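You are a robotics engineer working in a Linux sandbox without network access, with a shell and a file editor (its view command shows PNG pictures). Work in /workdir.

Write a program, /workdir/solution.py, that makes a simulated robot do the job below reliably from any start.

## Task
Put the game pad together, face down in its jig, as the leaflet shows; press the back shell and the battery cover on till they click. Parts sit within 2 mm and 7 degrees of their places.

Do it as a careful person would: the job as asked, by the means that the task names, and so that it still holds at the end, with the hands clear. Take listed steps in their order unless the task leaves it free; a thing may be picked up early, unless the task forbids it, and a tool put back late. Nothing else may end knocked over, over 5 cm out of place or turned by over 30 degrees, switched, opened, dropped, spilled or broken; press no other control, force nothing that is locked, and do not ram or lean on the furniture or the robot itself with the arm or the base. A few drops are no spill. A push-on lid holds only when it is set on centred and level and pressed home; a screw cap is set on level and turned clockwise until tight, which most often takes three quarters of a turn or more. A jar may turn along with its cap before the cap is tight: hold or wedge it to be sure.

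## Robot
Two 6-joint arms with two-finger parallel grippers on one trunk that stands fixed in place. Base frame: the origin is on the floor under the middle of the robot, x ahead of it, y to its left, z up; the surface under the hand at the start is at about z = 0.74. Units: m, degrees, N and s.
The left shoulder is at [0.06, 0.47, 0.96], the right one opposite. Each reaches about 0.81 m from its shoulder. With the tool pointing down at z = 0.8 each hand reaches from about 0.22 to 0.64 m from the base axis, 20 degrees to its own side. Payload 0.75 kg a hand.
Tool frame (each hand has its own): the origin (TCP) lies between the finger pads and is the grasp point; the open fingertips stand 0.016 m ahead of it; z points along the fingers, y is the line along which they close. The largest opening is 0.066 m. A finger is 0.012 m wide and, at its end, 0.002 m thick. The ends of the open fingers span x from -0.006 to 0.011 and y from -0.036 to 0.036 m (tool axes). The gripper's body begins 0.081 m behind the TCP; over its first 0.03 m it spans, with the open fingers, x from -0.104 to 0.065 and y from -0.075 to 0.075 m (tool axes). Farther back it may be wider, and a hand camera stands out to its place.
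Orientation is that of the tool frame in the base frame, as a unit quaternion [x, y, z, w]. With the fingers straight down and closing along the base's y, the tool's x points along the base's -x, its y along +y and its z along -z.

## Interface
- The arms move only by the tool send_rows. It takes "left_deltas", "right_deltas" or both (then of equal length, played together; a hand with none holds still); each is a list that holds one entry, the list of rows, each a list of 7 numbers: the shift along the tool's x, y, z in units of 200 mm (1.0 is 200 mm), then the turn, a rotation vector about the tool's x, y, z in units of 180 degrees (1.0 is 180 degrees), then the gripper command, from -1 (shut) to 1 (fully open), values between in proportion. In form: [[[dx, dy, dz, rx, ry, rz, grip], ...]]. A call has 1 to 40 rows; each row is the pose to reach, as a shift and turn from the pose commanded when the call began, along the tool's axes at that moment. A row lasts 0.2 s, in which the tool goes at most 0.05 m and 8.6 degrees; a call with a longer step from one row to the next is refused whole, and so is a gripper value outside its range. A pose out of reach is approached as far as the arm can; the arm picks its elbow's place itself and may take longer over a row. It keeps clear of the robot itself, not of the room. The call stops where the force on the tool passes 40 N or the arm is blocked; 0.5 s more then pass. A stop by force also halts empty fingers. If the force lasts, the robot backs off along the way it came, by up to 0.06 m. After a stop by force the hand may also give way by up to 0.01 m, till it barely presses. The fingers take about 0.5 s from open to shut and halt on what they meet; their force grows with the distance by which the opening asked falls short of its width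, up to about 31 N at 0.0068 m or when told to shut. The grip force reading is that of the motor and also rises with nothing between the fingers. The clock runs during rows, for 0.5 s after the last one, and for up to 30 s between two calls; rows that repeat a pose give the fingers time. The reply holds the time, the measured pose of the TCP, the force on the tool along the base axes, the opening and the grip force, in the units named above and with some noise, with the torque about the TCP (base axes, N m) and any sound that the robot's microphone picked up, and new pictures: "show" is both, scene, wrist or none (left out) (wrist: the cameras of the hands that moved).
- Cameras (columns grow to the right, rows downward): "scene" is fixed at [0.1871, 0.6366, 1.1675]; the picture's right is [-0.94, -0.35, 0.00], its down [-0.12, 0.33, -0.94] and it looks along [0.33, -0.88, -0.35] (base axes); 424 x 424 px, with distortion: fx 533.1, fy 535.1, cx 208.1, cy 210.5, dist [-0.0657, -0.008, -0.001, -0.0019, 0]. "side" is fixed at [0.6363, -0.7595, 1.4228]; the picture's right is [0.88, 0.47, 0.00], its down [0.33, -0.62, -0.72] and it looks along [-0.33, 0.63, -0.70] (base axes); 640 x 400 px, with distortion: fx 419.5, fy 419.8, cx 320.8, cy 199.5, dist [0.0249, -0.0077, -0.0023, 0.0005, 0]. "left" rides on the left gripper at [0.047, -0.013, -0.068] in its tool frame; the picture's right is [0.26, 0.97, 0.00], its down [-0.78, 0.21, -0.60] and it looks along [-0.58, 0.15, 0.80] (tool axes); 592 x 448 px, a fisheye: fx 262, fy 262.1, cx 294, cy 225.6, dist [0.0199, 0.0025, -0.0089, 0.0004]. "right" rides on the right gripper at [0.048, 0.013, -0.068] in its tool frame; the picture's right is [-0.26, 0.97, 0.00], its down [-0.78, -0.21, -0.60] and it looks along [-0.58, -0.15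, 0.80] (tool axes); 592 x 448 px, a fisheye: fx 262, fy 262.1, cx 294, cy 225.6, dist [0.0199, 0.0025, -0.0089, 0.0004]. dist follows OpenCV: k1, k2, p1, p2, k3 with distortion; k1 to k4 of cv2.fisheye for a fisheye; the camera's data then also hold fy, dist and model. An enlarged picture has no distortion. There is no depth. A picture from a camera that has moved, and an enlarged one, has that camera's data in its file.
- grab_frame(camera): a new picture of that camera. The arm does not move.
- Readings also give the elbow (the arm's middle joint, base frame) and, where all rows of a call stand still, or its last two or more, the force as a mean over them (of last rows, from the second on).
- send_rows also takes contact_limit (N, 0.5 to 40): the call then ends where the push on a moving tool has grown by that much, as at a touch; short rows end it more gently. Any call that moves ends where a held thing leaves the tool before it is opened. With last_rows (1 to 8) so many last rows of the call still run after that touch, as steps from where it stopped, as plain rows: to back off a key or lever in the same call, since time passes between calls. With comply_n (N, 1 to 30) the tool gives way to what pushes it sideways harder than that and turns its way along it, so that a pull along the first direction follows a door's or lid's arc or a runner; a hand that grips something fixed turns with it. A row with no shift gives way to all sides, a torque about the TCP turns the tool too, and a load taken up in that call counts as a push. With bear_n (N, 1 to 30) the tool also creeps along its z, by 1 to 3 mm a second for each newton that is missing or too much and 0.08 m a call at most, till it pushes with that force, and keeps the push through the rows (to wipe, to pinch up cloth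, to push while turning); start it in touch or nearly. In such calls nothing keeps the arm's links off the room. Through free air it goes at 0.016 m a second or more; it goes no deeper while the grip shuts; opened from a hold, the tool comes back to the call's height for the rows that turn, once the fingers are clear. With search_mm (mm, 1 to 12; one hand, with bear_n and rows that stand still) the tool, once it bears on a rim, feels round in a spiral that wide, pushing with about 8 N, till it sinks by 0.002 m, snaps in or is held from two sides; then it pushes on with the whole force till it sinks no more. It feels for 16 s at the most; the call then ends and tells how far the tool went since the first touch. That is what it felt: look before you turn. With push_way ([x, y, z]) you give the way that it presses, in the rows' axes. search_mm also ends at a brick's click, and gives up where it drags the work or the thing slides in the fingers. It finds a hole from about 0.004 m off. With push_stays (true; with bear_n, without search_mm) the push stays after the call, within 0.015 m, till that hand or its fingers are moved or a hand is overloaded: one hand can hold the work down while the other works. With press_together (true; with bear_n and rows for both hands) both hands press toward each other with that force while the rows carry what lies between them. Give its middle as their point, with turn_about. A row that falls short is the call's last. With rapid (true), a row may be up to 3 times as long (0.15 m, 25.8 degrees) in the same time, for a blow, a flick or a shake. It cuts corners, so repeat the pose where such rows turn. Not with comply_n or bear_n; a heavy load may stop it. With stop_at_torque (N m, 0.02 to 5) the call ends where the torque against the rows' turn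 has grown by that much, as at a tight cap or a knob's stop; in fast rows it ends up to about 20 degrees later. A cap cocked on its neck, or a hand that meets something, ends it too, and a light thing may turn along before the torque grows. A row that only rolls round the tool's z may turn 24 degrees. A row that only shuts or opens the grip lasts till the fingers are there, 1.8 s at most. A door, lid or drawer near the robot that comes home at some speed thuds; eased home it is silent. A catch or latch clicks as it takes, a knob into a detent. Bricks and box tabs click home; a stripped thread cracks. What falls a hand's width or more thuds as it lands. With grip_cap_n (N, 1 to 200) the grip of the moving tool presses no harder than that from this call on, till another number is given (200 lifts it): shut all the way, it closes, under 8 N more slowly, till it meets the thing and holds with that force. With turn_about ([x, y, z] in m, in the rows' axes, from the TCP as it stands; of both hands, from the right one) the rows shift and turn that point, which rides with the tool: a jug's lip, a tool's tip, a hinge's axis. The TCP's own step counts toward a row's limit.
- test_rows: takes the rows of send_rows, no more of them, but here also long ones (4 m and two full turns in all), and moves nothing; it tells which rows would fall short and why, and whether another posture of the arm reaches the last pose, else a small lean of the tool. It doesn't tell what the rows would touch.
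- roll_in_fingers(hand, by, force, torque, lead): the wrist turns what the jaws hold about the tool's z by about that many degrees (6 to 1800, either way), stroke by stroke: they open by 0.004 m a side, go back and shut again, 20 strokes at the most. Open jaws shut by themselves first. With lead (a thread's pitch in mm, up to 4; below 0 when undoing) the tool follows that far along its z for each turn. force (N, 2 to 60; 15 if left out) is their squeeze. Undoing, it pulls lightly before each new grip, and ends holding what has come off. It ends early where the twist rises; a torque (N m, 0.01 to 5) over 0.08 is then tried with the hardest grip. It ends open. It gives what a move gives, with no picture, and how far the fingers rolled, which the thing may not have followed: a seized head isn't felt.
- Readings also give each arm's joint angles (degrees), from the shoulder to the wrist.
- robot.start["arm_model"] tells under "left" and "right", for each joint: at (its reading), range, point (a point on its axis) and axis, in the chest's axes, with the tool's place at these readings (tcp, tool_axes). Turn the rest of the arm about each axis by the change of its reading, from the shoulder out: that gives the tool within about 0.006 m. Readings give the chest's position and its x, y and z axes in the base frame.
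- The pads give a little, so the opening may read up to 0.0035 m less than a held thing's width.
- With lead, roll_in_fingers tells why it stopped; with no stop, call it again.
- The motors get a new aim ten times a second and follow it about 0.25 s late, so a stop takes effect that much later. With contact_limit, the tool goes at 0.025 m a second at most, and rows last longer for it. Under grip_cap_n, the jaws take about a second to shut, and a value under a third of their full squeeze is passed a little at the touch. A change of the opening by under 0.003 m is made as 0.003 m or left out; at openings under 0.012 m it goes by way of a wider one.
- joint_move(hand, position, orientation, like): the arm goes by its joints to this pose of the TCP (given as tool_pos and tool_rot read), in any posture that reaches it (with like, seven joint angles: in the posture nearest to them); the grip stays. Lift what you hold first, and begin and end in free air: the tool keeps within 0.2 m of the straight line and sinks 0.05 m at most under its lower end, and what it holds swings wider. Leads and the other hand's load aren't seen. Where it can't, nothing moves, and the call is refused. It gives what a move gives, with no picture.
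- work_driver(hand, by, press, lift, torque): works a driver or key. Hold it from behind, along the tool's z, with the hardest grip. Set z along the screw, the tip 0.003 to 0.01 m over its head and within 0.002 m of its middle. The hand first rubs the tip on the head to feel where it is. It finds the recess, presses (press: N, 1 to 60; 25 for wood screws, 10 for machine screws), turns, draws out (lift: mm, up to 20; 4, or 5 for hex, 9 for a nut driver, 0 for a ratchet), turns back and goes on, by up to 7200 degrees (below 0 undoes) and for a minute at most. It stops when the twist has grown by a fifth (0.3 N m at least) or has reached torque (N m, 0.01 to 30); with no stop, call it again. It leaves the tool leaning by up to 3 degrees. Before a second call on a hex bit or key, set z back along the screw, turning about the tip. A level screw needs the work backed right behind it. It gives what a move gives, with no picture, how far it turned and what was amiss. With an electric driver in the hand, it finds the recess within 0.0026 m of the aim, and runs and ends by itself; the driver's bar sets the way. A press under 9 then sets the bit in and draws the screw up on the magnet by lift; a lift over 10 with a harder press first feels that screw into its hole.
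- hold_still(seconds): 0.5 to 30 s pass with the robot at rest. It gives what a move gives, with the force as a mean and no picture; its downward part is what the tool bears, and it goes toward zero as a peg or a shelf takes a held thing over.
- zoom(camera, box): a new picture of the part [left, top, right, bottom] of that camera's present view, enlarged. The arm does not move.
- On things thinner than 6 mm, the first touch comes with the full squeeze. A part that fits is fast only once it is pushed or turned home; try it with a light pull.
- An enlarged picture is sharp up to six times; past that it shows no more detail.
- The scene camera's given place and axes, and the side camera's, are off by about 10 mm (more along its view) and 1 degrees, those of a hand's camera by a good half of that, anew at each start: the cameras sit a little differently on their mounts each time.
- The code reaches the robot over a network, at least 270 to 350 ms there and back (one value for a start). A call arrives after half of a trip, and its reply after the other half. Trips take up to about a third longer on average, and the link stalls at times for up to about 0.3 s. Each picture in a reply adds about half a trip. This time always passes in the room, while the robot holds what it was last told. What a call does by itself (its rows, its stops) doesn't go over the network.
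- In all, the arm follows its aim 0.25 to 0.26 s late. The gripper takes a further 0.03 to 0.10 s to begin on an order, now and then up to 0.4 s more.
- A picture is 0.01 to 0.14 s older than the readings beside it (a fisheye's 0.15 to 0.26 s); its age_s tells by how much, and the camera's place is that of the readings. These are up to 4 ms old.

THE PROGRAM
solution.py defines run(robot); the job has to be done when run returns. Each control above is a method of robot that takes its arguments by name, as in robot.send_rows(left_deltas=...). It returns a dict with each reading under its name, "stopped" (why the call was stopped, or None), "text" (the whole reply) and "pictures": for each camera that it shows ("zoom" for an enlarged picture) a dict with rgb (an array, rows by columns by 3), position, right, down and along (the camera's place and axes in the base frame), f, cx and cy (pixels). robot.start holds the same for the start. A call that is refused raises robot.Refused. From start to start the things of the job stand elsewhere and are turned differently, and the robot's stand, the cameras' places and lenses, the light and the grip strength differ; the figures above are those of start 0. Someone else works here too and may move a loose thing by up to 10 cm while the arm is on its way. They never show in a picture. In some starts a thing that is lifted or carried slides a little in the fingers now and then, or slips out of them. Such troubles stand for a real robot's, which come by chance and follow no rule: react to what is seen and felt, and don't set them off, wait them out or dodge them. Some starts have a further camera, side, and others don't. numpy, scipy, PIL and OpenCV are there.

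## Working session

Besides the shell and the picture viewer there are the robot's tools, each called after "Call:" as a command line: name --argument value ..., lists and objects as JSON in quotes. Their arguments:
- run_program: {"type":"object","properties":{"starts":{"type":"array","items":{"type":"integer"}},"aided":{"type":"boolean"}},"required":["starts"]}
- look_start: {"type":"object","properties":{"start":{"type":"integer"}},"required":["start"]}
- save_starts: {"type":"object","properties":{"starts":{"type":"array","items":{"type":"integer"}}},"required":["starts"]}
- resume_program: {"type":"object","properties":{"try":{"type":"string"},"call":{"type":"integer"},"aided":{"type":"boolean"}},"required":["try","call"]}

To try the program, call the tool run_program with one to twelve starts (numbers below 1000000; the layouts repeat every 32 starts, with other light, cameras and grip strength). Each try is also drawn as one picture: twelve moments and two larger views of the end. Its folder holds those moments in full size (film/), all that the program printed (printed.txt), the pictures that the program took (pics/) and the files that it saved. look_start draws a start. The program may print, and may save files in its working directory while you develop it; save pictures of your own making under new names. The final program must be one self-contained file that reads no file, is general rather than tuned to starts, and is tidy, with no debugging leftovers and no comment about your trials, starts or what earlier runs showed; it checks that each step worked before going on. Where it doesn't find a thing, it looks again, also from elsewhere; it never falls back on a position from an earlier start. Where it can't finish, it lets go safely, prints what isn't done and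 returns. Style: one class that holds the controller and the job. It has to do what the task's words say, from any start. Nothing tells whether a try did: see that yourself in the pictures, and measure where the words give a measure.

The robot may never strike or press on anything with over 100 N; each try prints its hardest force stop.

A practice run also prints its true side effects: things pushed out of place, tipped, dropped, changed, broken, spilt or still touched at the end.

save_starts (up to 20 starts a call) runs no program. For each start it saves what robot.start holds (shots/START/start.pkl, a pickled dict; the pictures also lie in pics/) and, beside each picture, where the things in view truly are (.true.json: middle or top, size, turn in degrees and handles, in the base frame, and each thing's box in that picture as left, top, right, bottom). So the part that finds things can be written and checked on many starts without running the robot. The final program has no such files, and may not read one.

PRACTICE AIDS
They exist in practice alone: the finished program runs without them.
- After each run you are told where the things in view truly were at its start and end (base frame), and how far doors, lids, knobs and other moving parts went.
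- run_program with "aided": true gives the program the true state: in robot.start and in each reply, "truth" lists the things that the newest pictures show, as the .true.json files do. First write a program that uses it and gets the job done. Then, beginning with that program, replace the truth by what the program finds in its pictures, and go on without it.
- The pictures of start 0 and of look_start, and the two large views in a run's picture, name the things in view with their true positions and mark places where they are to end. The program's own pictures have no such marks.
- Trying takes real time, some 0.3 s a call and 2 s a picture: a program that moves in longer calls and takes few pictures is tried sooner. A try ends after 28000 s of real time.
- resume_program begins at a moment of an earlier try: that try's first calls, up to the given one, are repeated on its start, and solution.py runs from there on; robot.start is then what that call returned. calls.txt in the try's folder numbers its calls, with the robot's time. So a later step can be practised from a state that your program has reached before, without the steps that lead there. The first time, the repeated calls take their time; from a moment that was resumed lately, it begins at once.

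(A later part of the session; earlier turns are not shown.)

```bash
cd /workdir && sed -n 420,830p core.py
```

```text
    def travel(self, arm, goal, height):
        """Go to a pose, crossing the table with the fingertips at least that far above it."""
        start = self.hand_pose(arm)
        ends = [flat(z=max(0, self.table + height - end[2, 3])) @ end for end in (start, goal)]
        return self.move(arm, *ends, goal)

    def set_grip(self, arm, opening, **options):
        arm.grip = float(np.clip(opening, 0, FULL_OPENING))
        self.send(arm, [arm.aim], **options)

    def park(self, arm):
        self.travel(arm, downward((310, arm.side * 330, self.table + 190), 0, 0), 130)

    # ------------------------------------------------------------------------ pictures

    def photograph(self, arm, points=None):
        """A picture from the hand camera: the whole view, or enlarged round the given points."""
        if points is None:
            picture = self.robot.grab_frame(camera=arm.name)['pictures'][arm.name]
        else:
            wide = self.robot.start['pictures'][arm.name]
            height, width = wide['rgb'].shape[:2]
            pixels = self.project(Record(lens=wide), apply(inv(self.camera_pose(arm, arm.q)), points))
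            low, high = np.clip([pixels.min(0), pixels.max(0)], (60, 0), (width - 60, height))
            half = np.clip((high - low).max() / 2, 50, height / 2 - 20)
            centre = np.clip((low + high) / 2, half, np.subtract((width, height), half))
            box = [int(value) for value in np.r_[centre - half, centre + half]]
            picture = self.robot.zoom(camera=arm.name, box=box)['pictures']['zoom']
        return Record(arm=arm, q=arm.q, opening=arm.opening, lens=picture, rgb=picture['rgb'].astype(np.float32))

    @staticmethod
    def project(view, points):
        """The pixels of points that are given in the camera's frame."""
        lens = view.lens
        if lens.get('model') == 'fisheye':
            radius = np.maximum(norm(points[..., :2], axis=-1), 1e-9)
            angle = np.arctan2(radius, points[..., 2])
            scale = angle * np.polyval([*lens['dist'][::-1], 1], angle ** 2) / radius
        else:
            scale = 1 / np.maximum(points[..., 2], 1e-3)
        return points[..., :2] * scale[..., None] * lens['f'] + (lens['cx'], lens['cy'])

    @staticmethod
    def sample(image, pixels, border=cv2.BORDER_REPLICATE):
        return cv2.remap(image, pixels.astype(np.float32), None, cv2.INTER_LINEAR, borderMode=border)

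    @staticmethod
    def tints(rgb, blur=1.0):
        """The logarithms of red over green, of blue over green and of the brightness."""
        levels = np.log(cv2.GaussianBlur(rgb, (0, 0), blur) + 4)
        return np.dstack([levels[..., 0] - levels[..., 1], levels[..., 2] - levels[..., 1], levels.mean(2)])

    @staticmethod
    def commonest_tint(tints):
        """The tint that prevails among the bright pixels, which is the table's."""
        bright = tints[tints[:, 2] > np.percentile(tints[:, 2], 90) - 0.6]
        tint = np.median(bright, axis=0)
        for _ in range(5):
            tint = np.median(bright[norm(bright[:, :2] - tint[:2], axis=1) < 0.06], axis=0)
        return tint

    @staticmethod
    def colour_map(tints, colour):
        """How well each pixel matches a colour, from 0 to 1. The tints are relative to the table's."""
        red, blue, light = np.moveaxis(tints, 2, 0)
        warm = red - blue
        return {
            'table': lambda: ramp(np.hypot(red, blue), 0.05, 0.03) * ramp(light, -0.7, -0.5),
            'teal': lambda: ramp(red, -0.07, -0.16) * ramp(blue - 0.25 * red, -0.05, 0),
            'green': lambda: ramp(red, -0.04, -0.14) * ramp(blue - 0.25 * red, -0.02, -0.07),
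            'orange': lambda: ramp(red, 0.16, 0.26) * ramp(red + 0.7 * blue, 0.04, 0.1),
            'yellow': lambda: ramp(blue, -0.18, -0.3) * ramp(red + 0.6 * blue, 0, -0.05),
            'cream': lambda: ramp(warm + 0.4 * light.clip(0), 0.11, 0.17) * ramp(warm, 0.45, 0.35) * ramp(red, 0, 0.04),
            'white': lambda: ramp(red, 0.015, 0.035) * ramp(warm, 0.25, 0.15) * ramp(light, -0.5, -0.3),
            'dark': lambda: (ramp(light - 12 * red.clip(0, 0.05), -0.7, -0.85) * ramp(red, -0.14, -0.05)
                             * ramp(warm, 0.35, 0.2)),
        }[colour]().astype(np.float32)

    # ------------------------------------------------------------------------ fitting shapes to pictures

    @staticmethod
    def fingers(opening, length=60, margin=0.0):
        """The ends of both fingers, as bodies in the hand's frame."""
        corners = []
        for back in (-margin, length):
            near, far = 5.03 + 0.194 * back + margin, -5.03 - 0.342 * back - margin
            inner = opening / 2 - 0.08 + 0.095 * back - margin
            outer = opening / 2 + 1.42 + 0.459 * back + margin
            corners += [(x, y, -back) for x in (near, far) for y in (inner, outer)]
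        return [solid(np.multiply(corners, (1, side, 1))) for side in (1, -1)]

    @staticmethod
    def hidden(body, eye, points, behind=False):
        """Which points the body hides from the eye; with behind, also those that it stands behind."""
        normals, offsets = body.planes[:, :3], body.planes[:, 3] + 0.05
        slopes = (points - eye) @ normals.T
        crossings = -(normals @ eye + offsets) / np.where(np.abs(slopes) < 1e-9, 1e-9, slopes)
        enter = np.where(slopes < 0, crossings, 0).max(1)
        leave = np.where(slopes >= 0, crossings, np.inf).min(1)
        return enter < (leave if behind else np.minimum(leave, 1))

    def visible_edges(self, view, shape, placed, obstacles):
        """Points on the shape's edges that the camera sees at that pose in its frame.

        Returns the points, their pixels, the edges' normals in the picture (pointing away from
        the part's colour) and their types: 0 for an outline, 1 for a mark, 2 for a crease.
        """
        loops = []
        for body in shape.solids:
            rays = apply(placed, body.points)
            image = np.float32(rays[:, :2] / rays[:, 2:].clip(1))
            loops.append((body.points[cv2.convexHull(image, clockwise=True, returnPoints=False)[:, 0]], 0))
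        loops += [(loop[::-1], 1) for loop in shape.marks] + [(loop, 2) for loop in shape.creases]
        points, ahead, types = [], [], []
        for loop, kind in loops:
            loop = np.vstack([loop, loop[:1]])
            along = np.r_[0, np.cumsum(norm(np.diff(loop, axis=0), axis=1))]
            places = np.linspace(0.03, along[-1], int(np.clip(along[-1] / 0.8, 12, 200)), endpoint=False)
            for target, offset in ((points, 0), (ahead, 0.02)):
                target.append(np.transpose([np.interp(places + offset, along, column) for column in loop.T]))
            types.append(np.full(len(places), kind))
        points, ahead, types = np.vstack(points), np.vstack(ahead), np.concatenate(types)
        in_camera = apply(placed, points)
        pixels = self.project(view, in_camera)
        tangents = self.project(view, apply(placed, ahead)) - pixels
        normals = tangents[:, ::-1] * (-1, 1) / norm(tangents, axis=1)[:, None].clip(1e-9)
        seen = ((pixels > 4) & (pixels < np.subtract(view.rgb.shape[1::-1], 4))).all(1)
        for bodies, frame, behind in [(shape.solids, placed, False), *obstacles]:
            for body in bodies:
                if not body.hollow and seen.any():
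                    seen[seen] = ~self.hidden(body, inv(frame)[:3, 3], apply(inv(frame), in_camera[seen]), behind)
        return points[seen], pixels[seen], normals[seen], types[seen]

    def edge_offsets(self, image, pixels, normals, radius):
        """How far along its normal each edge truly lies, in pixels, and how distinct it is."""
        offsets = np.linspace(-1.3, 1.3, 41) * radius[:, None]
        profiles = np.mean([self.sample(image, (pixels + side * normals[:, ::-1] * (1, -1))[:, None]
                                        + offsets[..., None] * normals[:, None]) for side in (-1.5, 0, 1.5)], axis=0)
        if image.ndim == 2:
            response = ndimage.correlate1d(profiles, np.r_[np.ones(5), 0, -np.ones(5)] / 5, axis=1).clip(0)
        else:
            slopes = norm(np.gradient(profiles, axis=1), axis=2) / (offsets[:, 1:2] - offsets[:, :1])
            response = np.sqrt(slopes / 10)
        peaks = (response[:, 1:-1] >= response[:, 2:]) & (response[:, 1:-1] > response[:, :-2])
        nearness = np.exp(-(offsets / radius[:, None]) ** 2 * (0.5 if image.ndim == 2 else 1.0))
        scores = (response * nearness)[:, 1:-1] * peaks
        rows, best = np.arange(len(pixels)), scores.argmax(1) + 1
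        before, top, after = (response[rows, best + i] for i in (-1, 0, 1))
        fraction = np.clip(0.5 * (before - after) / np.minimum(before - 2 * top + after, -1e-6), -1, 1)
        return offsets[rows, best] + fraction * 0.065 * radius, ramp(top, 0.2, 0.6) * (scores.max(1) > 0)

    def refine(self, view, shape, start, guess, covariance, stages, obstacles):
        """Pull a shape's pose onto the picture's edges, in stages of (image, search radius).

        Returns the pose, the share of edge points that match and how many more match than miss.
        """
        placed, prior = start, inv(covariance)
        for image, radius in stages:
            points, pixels, normals, types = self.visible_edges(view, shape, placed, obstacles)
            if len(points) < 15:
                return Record(pose=guess, match=0.0, support=-np.inf)
            reach = np.maximum(radius * view.lens['f'] / apply(placed, points)[:, 2], 2.5)
            offsets, strength = self.edge_offsets(image, pixels, normals, reach)
            if image.ndim == 2:
                strength *= types <= (radius <= 4)
            strength *= min(1, (8 if radius > 1 else 50) / len(points))
            jacobian = np.transpose([((self.project(view, apply(placed @ step(change), points)) - pixels)
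                                      * normals).sum(1) for change in np.eye(6) * 1e-4]) * 1e4
            noise, change, pull = np.maximum(reach / 5, 0.7), np.zeros(6), prior @ difference(guess, placed)
            for softness in (4, 2, 1, 1, 1):
                misses = (offsets - jacobian @ change) / noise
                weights = strength / (1 + (misses / softness) ** 2) / noise ** 2
                change = np.linalg.solve((jacobian.T * weights) @ jacobian + prior, jacobian.T @ (weights * offsets) - pull)
            placed = placed @ step(change)
        matched = (strength > 0.3 * strength.max()) & (np.abs(misses) < 1.5)
        change = difference(guess, placed)
        return Record(pose=placed, match=matched.mean(), support=(2 * matched - 1).sum() - change @ prior @ change / 2)

    def fit(self, view, shape, colour, guess, covariance, obstacles=(), turns=(0,)):
        """Fit a shape to a picture, from a guess of its pose in the camera's frame.

        One search first follows the border of the part's colour, another only sharp edges. The
        better one is tried again at each of the turns (degrees) that the part may have. Besides
        what refine gives, the result tells how much of the part's top has the right colour.
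        """
        tints = self.tints(view.rgb, 1.5)
        tints -= np.r_[view.arm.white[:2], np.percentile(tints[..., 2], 80)].astype(np.float32)
        colours = self.colour_map(tints, colour)
        edges = cv2.GaussianBlur(np.sqrt(view.rgb / view.rgb.mean() * 30000), (0, 0), 0.8)
        doubt = np.sqrt(np.diag(covariance))
        widest = min(3 * doubt[:3].max() + doubt[3:].max() * shape.size[0], 0.7 * shape.size[0])
        fine = [(edges, radius) for radius in (1.2, 0.8, 0.5, 0.35, 0.3)]
        searches = [[(colours, radius) for radius in (30, 15, 15, 8, 8, 4, 4, 2) if radius <= widest],
                    [(edges, radius) for radius in (4, 4, 2.5, 2) if radius <= widest]]
        best = max((self.refine(view, shape, guess, guess, covariance, stages, obstacles)
                    for stages in [searches[0] + fine, searches[1] + fine, fine[1:]]), key=lambda result: result.support)
        others = [self.refine(view, shape, best.pose @ flat(yaw=turn), guess @ flat(yaw=turn), covariance, fine, obstacles)
                  for turn in turns[1:]]
        best = max([best, *others], key=lambda result: result.support)
        _, pixels, normals, types = self.visible_edges(view, shape, best.pose, obstacles)
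        inside = (pixels - normals * 1.5 * view.lens['f'] / best.pose[2, 3])[types == 0]
        best.tone = self.sample(colours, inside[None]).mean() if len(inside) else 1.0
        return best

    def finger_obstacles(self, view):
        return [(self.fingers(view.opening, margin=0.8), view.arm.tips, True)]

    @staticmethod
    def corners(shape, margin):
        length, width, height = shape.size
        return np.vstack([outline(length + 2 * margin, width + 2 * margin, width / 4 + margin, z, corner_points=3)
                          for z in (-margin / 2, height + margin / 2)])

    # ------------------------------------------------------------------------ finding things on the table

    def top_view(self, view, height):
        """The tints of a wide picture, laid flat on a level at that height above the table."""
        cells = np.moveaxis(np.indices(MAP_SIZE), 0, 2) + MAP_CORNER
        points = apply(inv(self.camera_pose(view.arm, view.q)), np.dstack([cells, np.full(MAP_SIZE, self.table + height)]))
        tints = self.tints(self.sample(view.rgb, self.project(view, points), cv2.BORDER_CONSTANT))
        if view.arm.white is None:
            view.arm.white = self.commonest_tint(self.tints(view.rgb)[60:260, 200:400].reshape(-1, 3))
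        tints -= view.arm.white.astype(np.float32)
        bare = (np.hypot(tints[..., 0], tints[..., 1]) < 0.04) & (tints[..., 2] > -0.8)
        coarse = np.float32([np.where(bare, tints[..., 2], 0)[::4, ::4], bare[::4, ::4]])
        total, count = ndimage.gaussian_filter(coarse, (0, 6, 6))
        tints[..., 2] -= cv2.resize(total / (count + 1e-3), MAP_SIZE[::-1])
        return tints

    def detect(self, view, kinds):
        """Patches in a wide picture that have the colour and size of these kinds of part."""
        tints = self.top_view(view, 8)
        eye = self.camera_pose(view.arm, view.q)[:3, 3]
        table = self.colour_map(tints, 'table')
        found = []
        for kind in kinds:
            shape, colour = SHAPES[KINDS[kind][0]], KINDS[kind][1]
            mask = ndimage.binary_opening(self.colour_map(tints, colour) > 0.5, iterations=2)
            contours = cv2.findContours(mask.astype(np.uint8), cv2.RETR_EXTERNAL, cv2.CHAIN_APPROX_NONE)[0]
            for contour in contours:
                (column, row), sides, angle = cv2.minAreaRect(contour)
                centre = np.add((row, column), MAP_CORNER)
                slant = norm(centre - eye[:2]) / (eye[2] - self.table)
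                excess = (np.sort(sides)[::-1] + 1 - shape.size[:2]) / (5 + 0.09 * np.array(shape.size[:2]))
                excess /= np.where(excess > 0, 1 + slant, 1)
                if np.abs(excess).max() > 1 or cv2.contourArea(contour) < 0.6 * (sides[0] * sides[1]) or slant > 2:
                    continue
                patch = cv2.drawContours(np.zeros(MAP_SIZE, np.uint8), [contour], 0, 1, -1)
                distance = cv2.distanceTransform(1 - patch, cv2.DIST_L2, 3)
                surround, beyond = (table[(distance > near) & (distance < near + 6)].mean() for near in (4, 28))
                raised = kind in ('rubber', 'board') and surround < 0.5
                if kind == 'rubber':
                    light = tints[cv2.erode(patch, np.ones((9, 9))) > 0, 2]
                    plausible = np.median(light) - light.min() > 0.5
                elif kind.endswith('shell'):
                    pierced = (norm(np.argwhere(patch > mask) - (row, column), axis=1) > 25).sum() > 25
                    plausible = pierced and beyond > 0.45 and surround < 0.65 if kind == 'front shell' else surround > 0.45 and not pierced
                else:
                    plausible = kind == 'board' or surround > 0.45
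                if plausible:
                    base = REST_HEIGHT if raised else 0
                    seen_at = base + (17 if kind == 'front shell' else 0.55 * shape.size[2])
                    centre += (eye[:2] - centre) * (seen_at - 8) / (eye[2] - self.table - 8)
                    yaw = 90 - angle if sides[0] > sides[1] else -angle
                    found.append(Record(kind=kind, shape=shape, colour=colour, doubt=slant + norm(excess),
                                        pose=flat(*centre, self.table + base, yaw)))
        return sorted(found, key=lambda part: part.doubt)

    def overviews(self, arm, shift=0):
        """Wide pictures of the arm's side of the table."""
        views = []
        for x, y, heading, tilt in [(350, 70, 25, 0), (440, 130, 10, 10), (440, 300, 0, 5), (350, 300, -5, 0)]:
            self.travel(arm, downward((x, arm.side * (y + shift), self.table + 170), -arm.side * heading, tilt), 130)
            views.append(self.photograph(arm))
        return views

    def map_clutter(self, views):
        """Take all that is not seen to be bare table, and is too big for a part, as standing tall."""
        bare = np.max([self.colour_map(self.top_view(view, 0), 'table') for view in views], axis=0) > 0.5
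        bare = ndimage.binary_opening(bare, iterations=3)
        for part in [self.shell, *self.parts]:
            bare |= self.footprint(apply(part.pose, self.corners(part.shape, 35)))
        labels = ndimage.label(bare)[0]
        self.bare = ndimage.binary_fill_holes(labels == np.bincount(labels[bare]).argmax())
        near_edge = np.flatnonzero(self.bare.sum(1) > 300)[0]
        free = self.bare.copy()
        free[:near_edge + 20] = True
        self.clutter = np.clip(2.5 * ndimage.distance_transform_edt(~free), 0, 130)

    def survey(self, views):
        """Note the loose parts in these wide pictures that are not yet known."""
        found = sorted((part for view in views for part in self.detect(view, list(KINDS)[1:])), key=lambda part: part.doubt)
        for part in found:
            on_jig = (np.abs((inv(self.shell.pose) @ part.pose)[:2, 3]) < JIG[0].max(0)[:2] + 3).all()
            if not on_jig and all(norm(part.pose[:2, 3] - other.pose[:2, 3]) > 12 + other.shape.size[1] / 2 for other in self.parts):
                self.parts.append(part)

    # ------------------------------------------------------------------------ calibration

    def measure_fingers(self, arm):
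        """Find the fingertips in the camera's frame."""
        self.set_grip(arm, 30)
        shape = Record(size=(30, 30, 1), solids=self.fingers(arm.opening, length=45), marks=[], creases=[])
        ends = np.array([(x, y, z) for x in (-9, 9) for y in (-27, 27) for z in (6, -14)])
        view = self.photograph(arm, apply(self.hand_pose(arm), ends))
        result = self.fit(view, shape, 'dark', arm.tips, spread(5, 5, 5, 0.7, 0.7))
        self.set_grip(arm, FULL_OPENING)
        if result.match > 0.6:
            arm.tips = result.pose
        return result.match > 0.6

    def viewpoints(self, arm):
        """Hand poses, varied in heading and tilt, from which the camera sees the front shell."""
        centre = apply(self.shell.pose, np.array([0, 0, 17]))
        azimuth = np.degrees(self.bearings(arm, self.shell.pose)[0])
        camera = inv(arm.tips)
        ray = camera[:3, :3] @ (0, -0.28, 0.96)
        poses = []
        for turn, tilts, nearest in [(0, (25, 35, 45), 170), (45, (10, 25, 40), 190), (25, (35, 45), 280),
                                     (-25, (40, 45), 200), (-45, (10, 25, 40), 190), (0, (0, 10, 20, 30), 200)]:
            options = [downward(centre, azimuth + turn, tilt) @ pose(-camera[:3, 3] - distance * ray)
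                       for tilt in tilts for distance in range(nearest, nearest + 150, 25)]
            poses += [hand for hand in options if self.strain(arm, hand) < 8 and hand[0, 3] > 240][:1]
        return poses

    def solve_calibration(self):
        """Fit the errors of both arms, and the front shell's place, to all sightings of that shell."""
        doubts = np.tile(np.r_[np.radians([1, 1.2, 1.2, 2, 2, 4]), 5, 5, 5, np.radians([0.6] * 3)], 2)
        noise = np.repeat([0.5, np.radians(0.15)], 3)

        def residuals(values):
            errors, shell = dict(zip(('left', 'right'), values[:24].reshape(2, 12))), flat(*values[24:])
            misses = [difference(shell, self.camera_pose(arm, q, errors[arm.name]) @ seen) / noise
                      for arm, q, seen in self.sightings]
            return np.r_[np.ravel(misses), values[:24] / doubts, (values[26] - TABLE_HEIGHT) / 3]

        shell = self.shell.pose
        start = np.r_[self.arms[0].errors, self.arms[1].errors, shell[:3, 3], np.degrees(np.arctan2(shell[1, 0], shell[0, 0]))]
        values = least_squares(residuals, start, x_scale=np.r_[doubts, 5, 5, 5, 1], loss='soft_l1', f_scale=2).x
        self.arms[0].errors, self.arms[1].errors = values[:24].reshape(2, 12)
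        self.shell.pose, self.table = flat(*values[24:]), values[26]

    def calibrate(self, arm):
        """Learn the arm's errors by looking at the front shell from several sides."""
        count, shell = 0, self.shell
        for hand in self.viewpoints(arm) * 2:
            self.travel(arm, hand, 90)
            guess, doubt = shell.pose, spread(5, 5, 4, 1.5, 2)
            if count == 0:
                guess = (self.detect(self.photograph(arm), ['front shell']) + [shell])[0].pose
                doubt = spread(7, 7, 8, 3, 4)
            view = self.photograph(arm, apply(guess, self.corners(shell.shape, 15)))
            camera = self.camera_pose(arm, view.q)
            result = self.fit(view, shell.shape, 'teal', inv(camera) @ guess, doubt, self.finger_obstacles(view), (0, 180))
            if result.match > 0.8:
                if not self.sightings:
                    shell.pose = camera @ result.pose
                self.sightings.append((arm, view.q, result.pose))
                self.solve_calibration()
                count += 1
                if count == 6:
                    break
        if count < 3:
            raise RuntimeError(f'the {arm.name} camera does not get a clear view of the front shell')

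    def prepare(self):
        """Look over the table, calibrate both arms and find the parts."""
        views = []
        for arm in self.arms:
            self.take_aim(arm)
            self.park(arm)
        for shift in (0, 50):
            for arm in self.arms:
                views += self.overviews(arm, shift)
            shells = sorted((part for view in views for part in self.detect(view, ['front shell'])), key=lambda part: part.doubt)
            if shells:
                break
        else:
            raise RuntimeError('the front shell is not to be seen')
        self.shell = shells[0]
        for arm in self.arms:
            self.travel(arm, downward((400, arm.side * 170, self.table + 90), -arm.side * 50, 0), 90)
            self.measure_fingers(arm)
            self.calibrate(arm)
            self.park(arm)
        self.survey(views)
        self.map_clutter(views)

    # ------------------------------------------------------------------------ planning

    @staticmethod
    def map_cells(points):
        return np.clip(np.rint(points[..., :2] - MAP_CORNER).astype(int), 0, np.subtract(MAP_SIZE, 1))

    def footprint(self, points):
        """The map's cells under the convex body round some points."""
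        hull = cv2.convexHull(self.map_cells(points)[:, ::-1].astype(np.int32))
        return cv2.fillConvexPoly(np.zeros(MAP_SIZE, np.uint8), hull, 1) > 0

    def height_map(self, without, margin):
        """How high the jig and the parts but one stand above the table, widened by the margin."""
        heights = np.zeros(MAP_SIZE, np.float32)
        bodies = [apply(self.shell.pose, points) for points in JIG]
        others = [apply(part.pose, body.points) for part in self.fitted + self.parts if part is not without
                  for body in part.shape.solids]
        for index, points in enumerate(bodies + others):
            layer = self.footprint(points)
            top = points[:, 2].max() - self.table
            heights[layer] = top if index < len(bodies) else np.maximum(heights[layer], top)
        return cv2.dilate(heights, cv2.getStructuringElement(cv2.MORPH_ELLIPSE, (2 * margin + 1,) * 2))
```

```bash
cd /workdir && sed -n 830,1208p core.py
```

```text
        return cv2.dilate(heights, cv2.getStructuringElement(cv2.MORPH_ELLIPSE, (2 * margin + 1,) * 2))

    def needed_lift(self, heights, hands, closed, opened):
        """How much higher the hand would have to be to touch nothing, between these two openings."""
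        back, across = np.reshape(np.meshgrid([0, 3, 7, 12, 20, 35, 60], np.linspace(0, 1, 5)), (2, -1))
        x = 5 + 0.194 * back - across * (10 + 0.536 * back)
        fingers = [(x, side * (opened / 2 + 1.5 + 0.46 * back), -back) for side in (1, -1)]
        fingers += [(x[back == 0], np.full(5, side * closed / 2), np.zeros(5)) for side in (1, -1)]
        body = [(x, y, -97) for x in (-104, -50, 0, 65) for y in (-75, -35, 0, 35, 75)] + [(60, y, -80) for y in (-25, 0, 25)]
        points = np.einsum('...ij,nj->...ni', hands[..., :3, :3], np.vstack([np.hstack(fingers).T, body])) + hands[..., None, :3, 3]
        cells = self.map_cells(points)
        return (heights[cells[..., 0], cells[..., 1]] + self.table - points[..., 2]).max(-1)

    @staticmethod
    def grips(kind):
        """The ways to hold a part: the hand's pose in the part's frame, and what speaks against each."""
        force, levels, sides = GRIPS[KINDS[kind][0]]
        grips = []
        for level in levels:
            for heading, width, shift in sides:
                for tilt in range(0, 45, 5):
                    ahead = shift - 5 + 0.12 * tilt + 5 * np.cos(np.radians(tilt))
                    hand = flat(yaw=heading) @ downward((ahead, 0, level + 5 * np.sin(np.radians(tilt))), 0, tilt)
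                    cost = ((tilt - 10) / 15) ** 2 + (shift / 20) ** 2 + 3 * (level != levels[0])
                    grips.append(Record(hand=hand, width=width, level=level, force=force, cost=cost))
        return grips

    def crowding(self, part, hands, widths, gap, limit):
        """What speaks against hand poses for want of room; infinite if they need a lift over the limit."""
        widths = np.broadcast_to(widths, hands.shape[:-2])
        costs = np.zeros(widths.shape)
        maps = [self.height_map(part, margin) for margin in (1, 3, 6)] + [self.clutter]
        for width in np.unique(widths):
            chosen = widths == width
            tight, near, wide, tall = (self.needed_lift(heights, hands[chosen], width, min(width + gap, FULL_OPENING)).clip(0)
                                       for heights in maps)
            costs[chosen] = np.where(tight > limit, np.inf, 0.5 * tight + 0.4 * near + 0.15 * wide + 0.3 * (tall - 2).clip(0))
        return costs

    def spare_places(self, part):
        """Poses on the bare table where the part can be laid down to be gripped anew."""
        free = ndimage.distance_transform_edt(self.bare & (self.height_map(part, 0) + self.clutter < 1))
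        turns = [0] if part.shape is SHAPES['button'] else ALL_ROUND
        places = [flat(x, y, self.table, yaw) for x in range(270, 500, 20) for y in range(-280, 300, 20)
                  if free[tuple(np.subtract((x, y), MAP_CORNER))] > part.shape.size[1] * 0.7 + 14 for yaw in turns]
        places = np.array(places).reshape(-1, 4, 4)
        rims = np.einsum('pij,nj->pni', places[:, :3, :3], outline(*part.shape.size[:2], 1, 0)) + places[:, None, :3, 3]
        cells = self.map_cells(rims)
        return places[free[cells[..., 0], cells[..., 1]].min(1) > 12]

    def seats(self, task):
        return np.array([task.seat @ flat(yaw=turn) for turn in task.turns])

    def plan(self, part, task):
        """The best arm and grip for the part, and a spare place to take it to if it cannot go straight to its seat."""
        grips = self.grips(part.kind)
        hands, costs, widths, levels = (np.array([getattr(grip, name) for grip in grips]) for name in ('hand', 'cost', 'width', 'level'))
        picks, puts = part.pose @ hands, self.base_of(task).pose @ self.seats(task)[:, None] @ hands
        raised = part.pose[2, 3] > self.table + 4
        pick_costs = costs + np.where(raised & (levels == 0), np.inf, self.crowding(part, picks, widths, PICK_GAP, 1.5))
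        pick_costs[~raised & (levels < 0)] = np.inf
        put_costs = self.crowding(part, puts, widths, RELEASE_GAP, task.entry - 2.5)
        picking = np.array([pick_costs + self.strain(arm, picks) for arm in self.arms])
        putting = np.array([(put_costs + self.strain(arm, puts)).min(0) for arm in self.arms])
        direct = picking + putting
        arm, grip = np.unravel_index(direct.argmin(), direct.shape)
        best = Record(cost=direct.min(), arm=self.arms[arm], grip=grips[grip], spare=None)
        if best.cost > RELAY_COST:
            places = self.spare_places(part)
            resting = np.array([self.strain(arm, places[:, None] @ hands) for arm in self.arms])
            first = resting + picking[:, None]
            second = resting + np.where(levels < 0, np.inf, costs + putting)[:, None]
            totals = first.min((0, 2), initial=np.inf) + second.min((0, 2), initial=np.inf) + RELAY_COST
            if totals.min(initial=np.inf) < best.cost:
                place = totals.argmin()
                arm, grip = np.unravel_index(first[:, place].argmin(), picking.shape)
                best = Record(cost=totals.min(), arm=self.arms[arm], grip=grips[grip], spare=places[place])
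        return best if np.isfinite(best.cost) else None

    def best_seat(self, arm, part, task):
        """The turn of the seat that suits the part as it sits in the hand, or None if none does."""
        seats = self.seats(task)
        hands = self.base_of(task).pose @ seats @ inv(arm.held)
        costs = self.crowding(part, hands, arm.width, RELEASE_GAP, task.entry - 2) + self.strain(arm, hands, 12)
        return seats[costs.argmin()] if np.isfinite(costs.min()) else None

    def base_of(self, task):
        return next(part for part in [self.shell, *self.fitted] if part.kind == task.base)

    # ------------------------------------------------------------------------ close looks

    def cross_turn(self, view, placed, obstacles, doubt):
        """By how many degrees to turn the key so that the cross under its disc lies on sharp edges."""
        image = cv2.GaussianBlur(np.sqrt(view.rgb / view.rgb.mean() * 30000), (0, 0), 1.2).mean(2)
        turns, scores = np.arange(-45, 45), []
        for turn in turns:
            points, pixels, normals, _ = self.visible_edges(view, SHAPES['key'], placed @ flat(yaw=turn), obstacles)
            low = points[:, 2] < 7.5
            scores.append(0)
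            if low.any():
                levels = self.sample(image, pixels[low, None] + np.c_[-4:5:2] * normals[low, None])
                sharpness = np.abs(levels @ (0, -1, 0, 1, 0)) - np.abs(levels @ (-1, 1, 0, -1, 1))
                scores[-1] = (np.sqrt(sharpness.clip(0, 9)) - 1).sum()
        return turns[np.argmax(scores - np.minimum(np.radians(turns) ** 2 / doubt / 2, 8))]

    def surroundings(self, part, camera):
        """The bodies that may hide a part, with their poses in the camera's frame."""
        others = [other for other in [self.shell, *self.fitted, *self.parts]
                  if other is not part and norm(other.pose[:3, 3] - part.pose[:3, 3]) < 150]
        obstacles = [(other.shape.solids, inv(camera) @ other.pose, False) for other in others]
        if part is not self.shell:
            obstacles.append(([FLOOR], inv(camera) @ self.shell.pose, False))
        return obstacles

    def close_up(self, arm, part, margin):
        return self.photograph(arm, apply(part.pose, self.corners(part.shape, margin)))

    def sight(self, view, part, guess, doubt, turns=(0,)):
        """Fit a part to a picture. The guess and the result's pose are in the base frame."""
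        camera = self.camera_pose(view.arm, view.q)
        obstacles = self.finger_obstacles(view) + self.surroundings(part, camera)
        result = self.fit(view, part.shape, part.colour, inv(camera) @ guess, doubt, obstacles, turns)
        if part.kind == 'direction key' and doubt[5, 5] > np.radians(2.5) ** 2:
            turned = result.pose @ flat(yaw=self.cross_turn(view, result.pose, obstacles, doubt[5, 5]))
            result = self.fit(view, part.shape, part.colour, turned, spread(0.5, 0.5, 0.5, 0.3, 0.5), obstacles)
        result.pose = camera @ result.pose
        result.good = result.match > GOOD_MATCH and result.tone > 0.4
        return result

    def sight_base(self, view, task):
        """The pose of what a step's part goes onto, as this picture has it."""
        base = self.base_of(task)
        result = self.sight(view, base, base.pose, spread(0.7, 0.7, 0.7, 0.2, 0.25))
        return result.pose if result.match > 0.6 else base.pose

    def sight_held(self, arm, part, margin=5):
        """Look how the part sits in the hand. Returns the picture, or None if the part is not seen there."""
        part.pose = self.hand_pose(arm) @ arm.held
        if abs(arm.opening - arm.width + 1) > 4:
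            return None
        view = self.close_up(arm, part, margin)
        hand, best = self.hand_pose(arm), None
        for shift, pivot in [(0, 0), (0, 15), (0, -15), (3, 0), (0, 30), (0, -30), (6, 0)]:
            held = step((0, 0, shift, 0, np.radians(pivot), 0)) @ arm.held
            result = self.sight(view, part, hand @ held, carry_spread(spread(1.5, 0.5, 1.5, 2, 2, pitch=4), held))
            if best is None or result.match > best.match + 0.08:
                best = result
            if best.match > 0.88:
                break
        if best.match > 0.7:
            part.pose, arm.held = best.pose, inv(hand) @ best.pose
            return view

    # ------------------------------------------------------------------------ finding a part

    def easiest_hand(self, point, tilt):
        """The arm and hand pose that reach a point most easily, with about that tilt."""
        options = [(arm, downward(point, heading, leaning), ((leaning - tilt) / 15) ** 2)
                   for arm in self.arms for heading in range(-90, 91, 15) for leaning in range(0, 45, 5)]
        return min(options, key=lambda option: self.strain(*option[:2]) + option[2])[:2]

    def examine(self, part, task):
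        """Go to a part that was seen from afar and find its exact pose. Returns the arm and whether it is there."""
        plan = self.plan(part, task)
        arm, hand = (plan.arm, part.pose @ plan.grip.hand) if plan else self.easiest_hand(part.pose[:3, 3], 10)
        self.clear_way(arm)
        arm.grip = FULL_OPENING
        self.travel(arm, flat(z=35 + part.shape.size[0] / 4) @ hand, 50)
        view = self.close_up(arm, part, 12)
        turns = {'rubber': (0, 90), 'board': (0, 180)}.get(part.kind, (0,))
        result = self.sight(view, part, part.pose, spread(4, 4, 1, 0.4, 45 if part.kind == 'direction key' else 6), turns)
        if not result.good and part.pose[2, 3] > self.table + 4:
            result = self.sight(view, part, part.pose, spread(4, 4, 4, 8, 6), turns)
        found = result.good and (part.pose[2, 3] > self.table + 4 or abs(result.pose[2, 3] - self.table) < 2.5)
        if found:
            part.pose = result.pose
        return arm, found

    def locate(self, task):
        """Find a loose part for the step, looking round for as long as those that are known prove wrong."""
        for shift in (0, 50, -40, None):
            for _ in range(4):
                part = next((part for part in self.parts if part.kind == task.kind), None)
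                if part is None:
                    break
                arm, found = self.examine(part, task)
                if found:
                    return part
                self.forget(part)
                self.look_round(arm)
            if shift is None:
                raise RuntimeError(f'no {task.kind} is to be found')
            for arm in self.arms:
                self.clear_way(arm)
                self.survey(self.overviews(arm, shift))

    def forget(self, part):
        self.parts = [other for other in self.parts if other is not part]

    def look_round(self, arm):
        """Rise from where the hand is and note the parts around."""
        arm.grip = FULL_OPENING
        hand = self.hand_pose(arm)
        self.move(arm, flat(z=self.table + 130 - hand[2, 3]) @ hand)
        self.survey([self.photograph(arm)])

    # ------------------------------------------------------------------------ handling

    def clear_way(self, arm):
        for other in self.arms:
            if other is not arm and other.side * self.hand_pose(other)[1, 3] < 300:
                self.park(other)

    def align(self, arm, goal, points, across, upright):
        """Nudge the hand until the points that ride with it are where the goal pose has them."""
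        carried = apply(inv(goal), points)
        for attempt in range(8):
            errors = apply(self.hand_pose(arm), carried) - points
            slack = 1 + attempt / 7
            if abs(errors[:, 2].mean()) > upright * slack:
                self.creep(arm, goal, points.mean(0), [SHOULDER, *WRIST])
            elif norm(errors[:, :2], axis=1).max() > across * slack:
                self.creep(arm, goal, points.mean(0), WRIST)
            else:
                break

    def pick_up(self, part, plan):
        """Grip the part and lift it. Returns whether it is in the hand."""
        arm, grip = plan.arm, plan.grip
        self.clear_way(arm)
        arm.grip = min(grip.width + PICK_GAP, FULL_OPENING)
        self.travel(arm, flat(z=part.shape.size[2] - grip.level + 4) @ part.pose @ grip.hand, 50)
        result = self.sight(self.close_up(arm, part, 6), part, part.pose, spread(1.5, 1.5, 1, 0.4, 1.5 + 2 * (part.kind == 'direction key')))
        if not result.good:
            return False
        part.pose = result.pose
        goal = part.pose @ grip.hand
        self.move(arm, goal, pace=4)
        self.align(arm, goal, goal[None, :3, 3], 1.0, 0.9)
        if grip.level == 0:
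            self.creep(arm, flat(z=-1.5) @ goal, goal[:3, 3] - (0, 0, 1.5), [SHOULDER, *WRIST], touching=True)
        arm.held, arm.width = inv(self.hand_pose(arm)) @ part.pose, grip.width
        arm.held[1, 3] = inv(grip.hand)[1, 3]
        self.set_grip(arm, 0, grip_cap_n=grip.force)
        self.move(arm, flat(z=15) @ self.hand_pose(arm), pace=6)
        return self.sight_held(arm, part) is not None

    def release(self, arm):
        arm.grip = min(arm.width + RELEASE_GAP, FULL_OPENING)
        self.send(arm, [arm.aim] * 3)
        self.move(arm, flat(z=22) @ self.hand_pose(arm), pace=6)

    def lay_down(self, arm, part, place):
        """Lay the held part on the table."""
        self.travel(arm, flat(z=8) @ place @ inv(arm.held), 50)
        self.sight_held(arm, part)
        goal = place @ inv(arm.held)
        lift = max(0, self.needed_lift(self.height_map(part, 0), goal, arm.width, arm.width))
        self.move(arm, flat(z=lift - 0.5) @ goal, pace=3, touching=True)
        part.pose = place
        self.release(arm)

    def insert(self, arm, part, task):
        """Carry the held part to its seat and probe till it engages. Returns the seat if it has."""
        ends = np.array([(side * 0.4 * part.shape.size[0], 0, 0) for side in (1, -1)])
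        seat = None
        for _ in range(12):
            if seat is None:
                seat = self.best_seat(arm, part, task)
                if seat is None:
                    return None
                self.travel(arm, flat(z=task.entry + 7) @ self.base_of(task).pose @ seat @ inv(arm.held), 45)
            view = self.sight_held(arm, part, 20)
            if view is None:
                return None
            target = self.sight_base(view, task) @ seat
            goal = target @ inv(arm.held)
            lift = max(0, self.needed_lift(self.height_map(part, 0), goal, arm.width, min(arm.width + RELEASE_GAP, FULL_OPENING)))
            if lift > task.entry - 2 or not np.isfinite(self.strain(arm, goal, 15)):
                seat = None
                continue
            mouth, probe = flat(z=task.entry + 2), flat(z=max(lift, task.entry - 3))
            if norm(difference(self.hand_pose(arm), goal)[3:]) > np.radians(1.5):
                self.move(arm, flat(z=task.entry + 5) @ goal, pace=5)
            self.align(arm, mouth @ goal, apply(mouth @ target, ends), 0.55, 1.0)
            self.creep(arm, probe @ goal, (probe @ target)[:3, 3], [SHOULDER, *WRIST], touching=True)
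            height = (inv(target) @ self.hand_pose(arm) @ arm.held)[2, 3]
            if height < task.entry - 1.2:
                if height > lift + 1.5:
                    self.move(arm, flat(z=lift + 0.3) @ goal, pace=2, touching=True)
                self.sight_held(arm, part)
                if (inv(target) @ part.pose)[2, 3] < task.entry - 1.2:
                    return seat
            self.move(arm, flat(z=task.entry + 6) @ goal, pace=5)

    def press(self, spot, force=None):
        """Press straight down on a spot with shut fingers: with that force, or else lightly.

        Returns the arm and whether a catch was heard to take.
        """
        arm, hand = self.easiest_hand(spot, 0)
        hand = hand @ flat(-3 * min(1, (180 - lean(hand)) / 10))
        if force:
            hand = flat(*(3 * (arm.shoulder - spot) / norm(arm.shoulder - spot))[:2]) @ hand
        hand = flat(z=spot[2] - apply(hand, np.array([(5, 0, 0), (-5, 0, 0)]))[:, 2].min()) @ hand
        self.clear_way(arm)
        arm.grip = 0
        self.travel(arm, flat(z=8) @ hand, 60)
        over = flat(z=2.5) @ hand
        self.align(arm, over, over[None, :3, 3], 1.2, 1.2)
        if force:
            down = arm.aim[:3, :3].T @ (0, 0, -1)
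            reply = self.send(arm, [arm.aim] * 16, bear_n=force, push_way=down.tolist())
            self.take_aim(arm)
        else:
            reply = self.creep(arm, flat(z=-3) @ hand, hand[:3, 3] - (0, 0, 3), [SHOULDER, *WRIST], touching=True)
        self.move(arm, flat(z=12) @ self.hand_pose(arm), pace=10, touching=True)
        arm.grip = FULL_OPENING
        self.move(arm, flat(z=25) @ hand)
        return arm, any(sound in reply['text'] for sound in ('snap', 'click'))

    def settle(self, arm, part, task, seat):
        """Check that the part that was let go lies in its seat, and press it home. Returns whether it is in."""
        spots = np.array(PRESS_SPOTS[KINDS[part.kind][0]], float)
        snaps, clicked = part.kind in ('back shell', 'cover'), False
        for attempt in range(5):
            view = self.close_up(arm, part, 20)
            target = self.sight_base(view, task) @ seat
            result = max((self.sight(view, part, guess, spread(1, 1, 1.5, 3, 1.5)) for guess in (target, part.pose)),
                         key=lambda result: (result.good, result.support))
            part.pose = result.pose
            offset = inv(target) @ part.pose
            self.note(part.kind, result, offset)
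            if not result.good or norm(offset[:2, 3]) > 2.5:
                return False
            rises = (apply(offset, spots) - spots)[:, 2]
            if rises.max() < 0.9 and lean(offset) < 4 and (clicked or not snaps):
                return True
            spot = spots[0 if snaps and rises.max() < rises[0] + 1 else rises.argmax()]
            arm, clicks = self.press(apply(target, spot) + (0, 0, rises.max() if snaps else 0), min(18 + 4 * attempt, 30) if snaps else None)
            clicked |= clicks
        return False

    def note(self, *things):
        pass

    def install(self, task):
        """Do one step of the leaflet."""
        for _ in range(8):
            part = self.locate(task)
            plan = self.plan(part, task)
            if plan is None:
                raise RuntimeError(f'the {task.kind} lies where it cannot be gripped')
            arm = plan.arm
            if not self.pick_up(part, plan):
                self.put_back(arm, part, task)
            elif plan.spare is not None:
                self.lay_down(arm, part, plan.spare)
            elif (seat := self.insert(arm, part, task)) is None:
                self.put_back(arm, part, task)
            else:
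                self.release(arm)
                if self.settle(arm, part, task, seat):
                    self.forget(part)
                    part.pose = self.base_of(task).pose @ seat
                    self.fitted.append(part)
                    return
                break
        raise RuntimeError(f'the {task.kind} is not in its place')

    def put_back(self, arm, part, task):
        """After a failure: lay down what the hand still holds, or else look for the part."""
        if arm.grip == 0 and arm.opening > 5:
            places = self.spare_places(part)
            hands = places @ inv(arm.held)
            self.lay_down(arm, part, places[np.argmin(self.strain(arm, hands) + norm(places[:, :3, 3] - part.pose[:3, 3], axis=1) / 100)])
        else:
            self.forget(part)
            self.look_round(arm)
```

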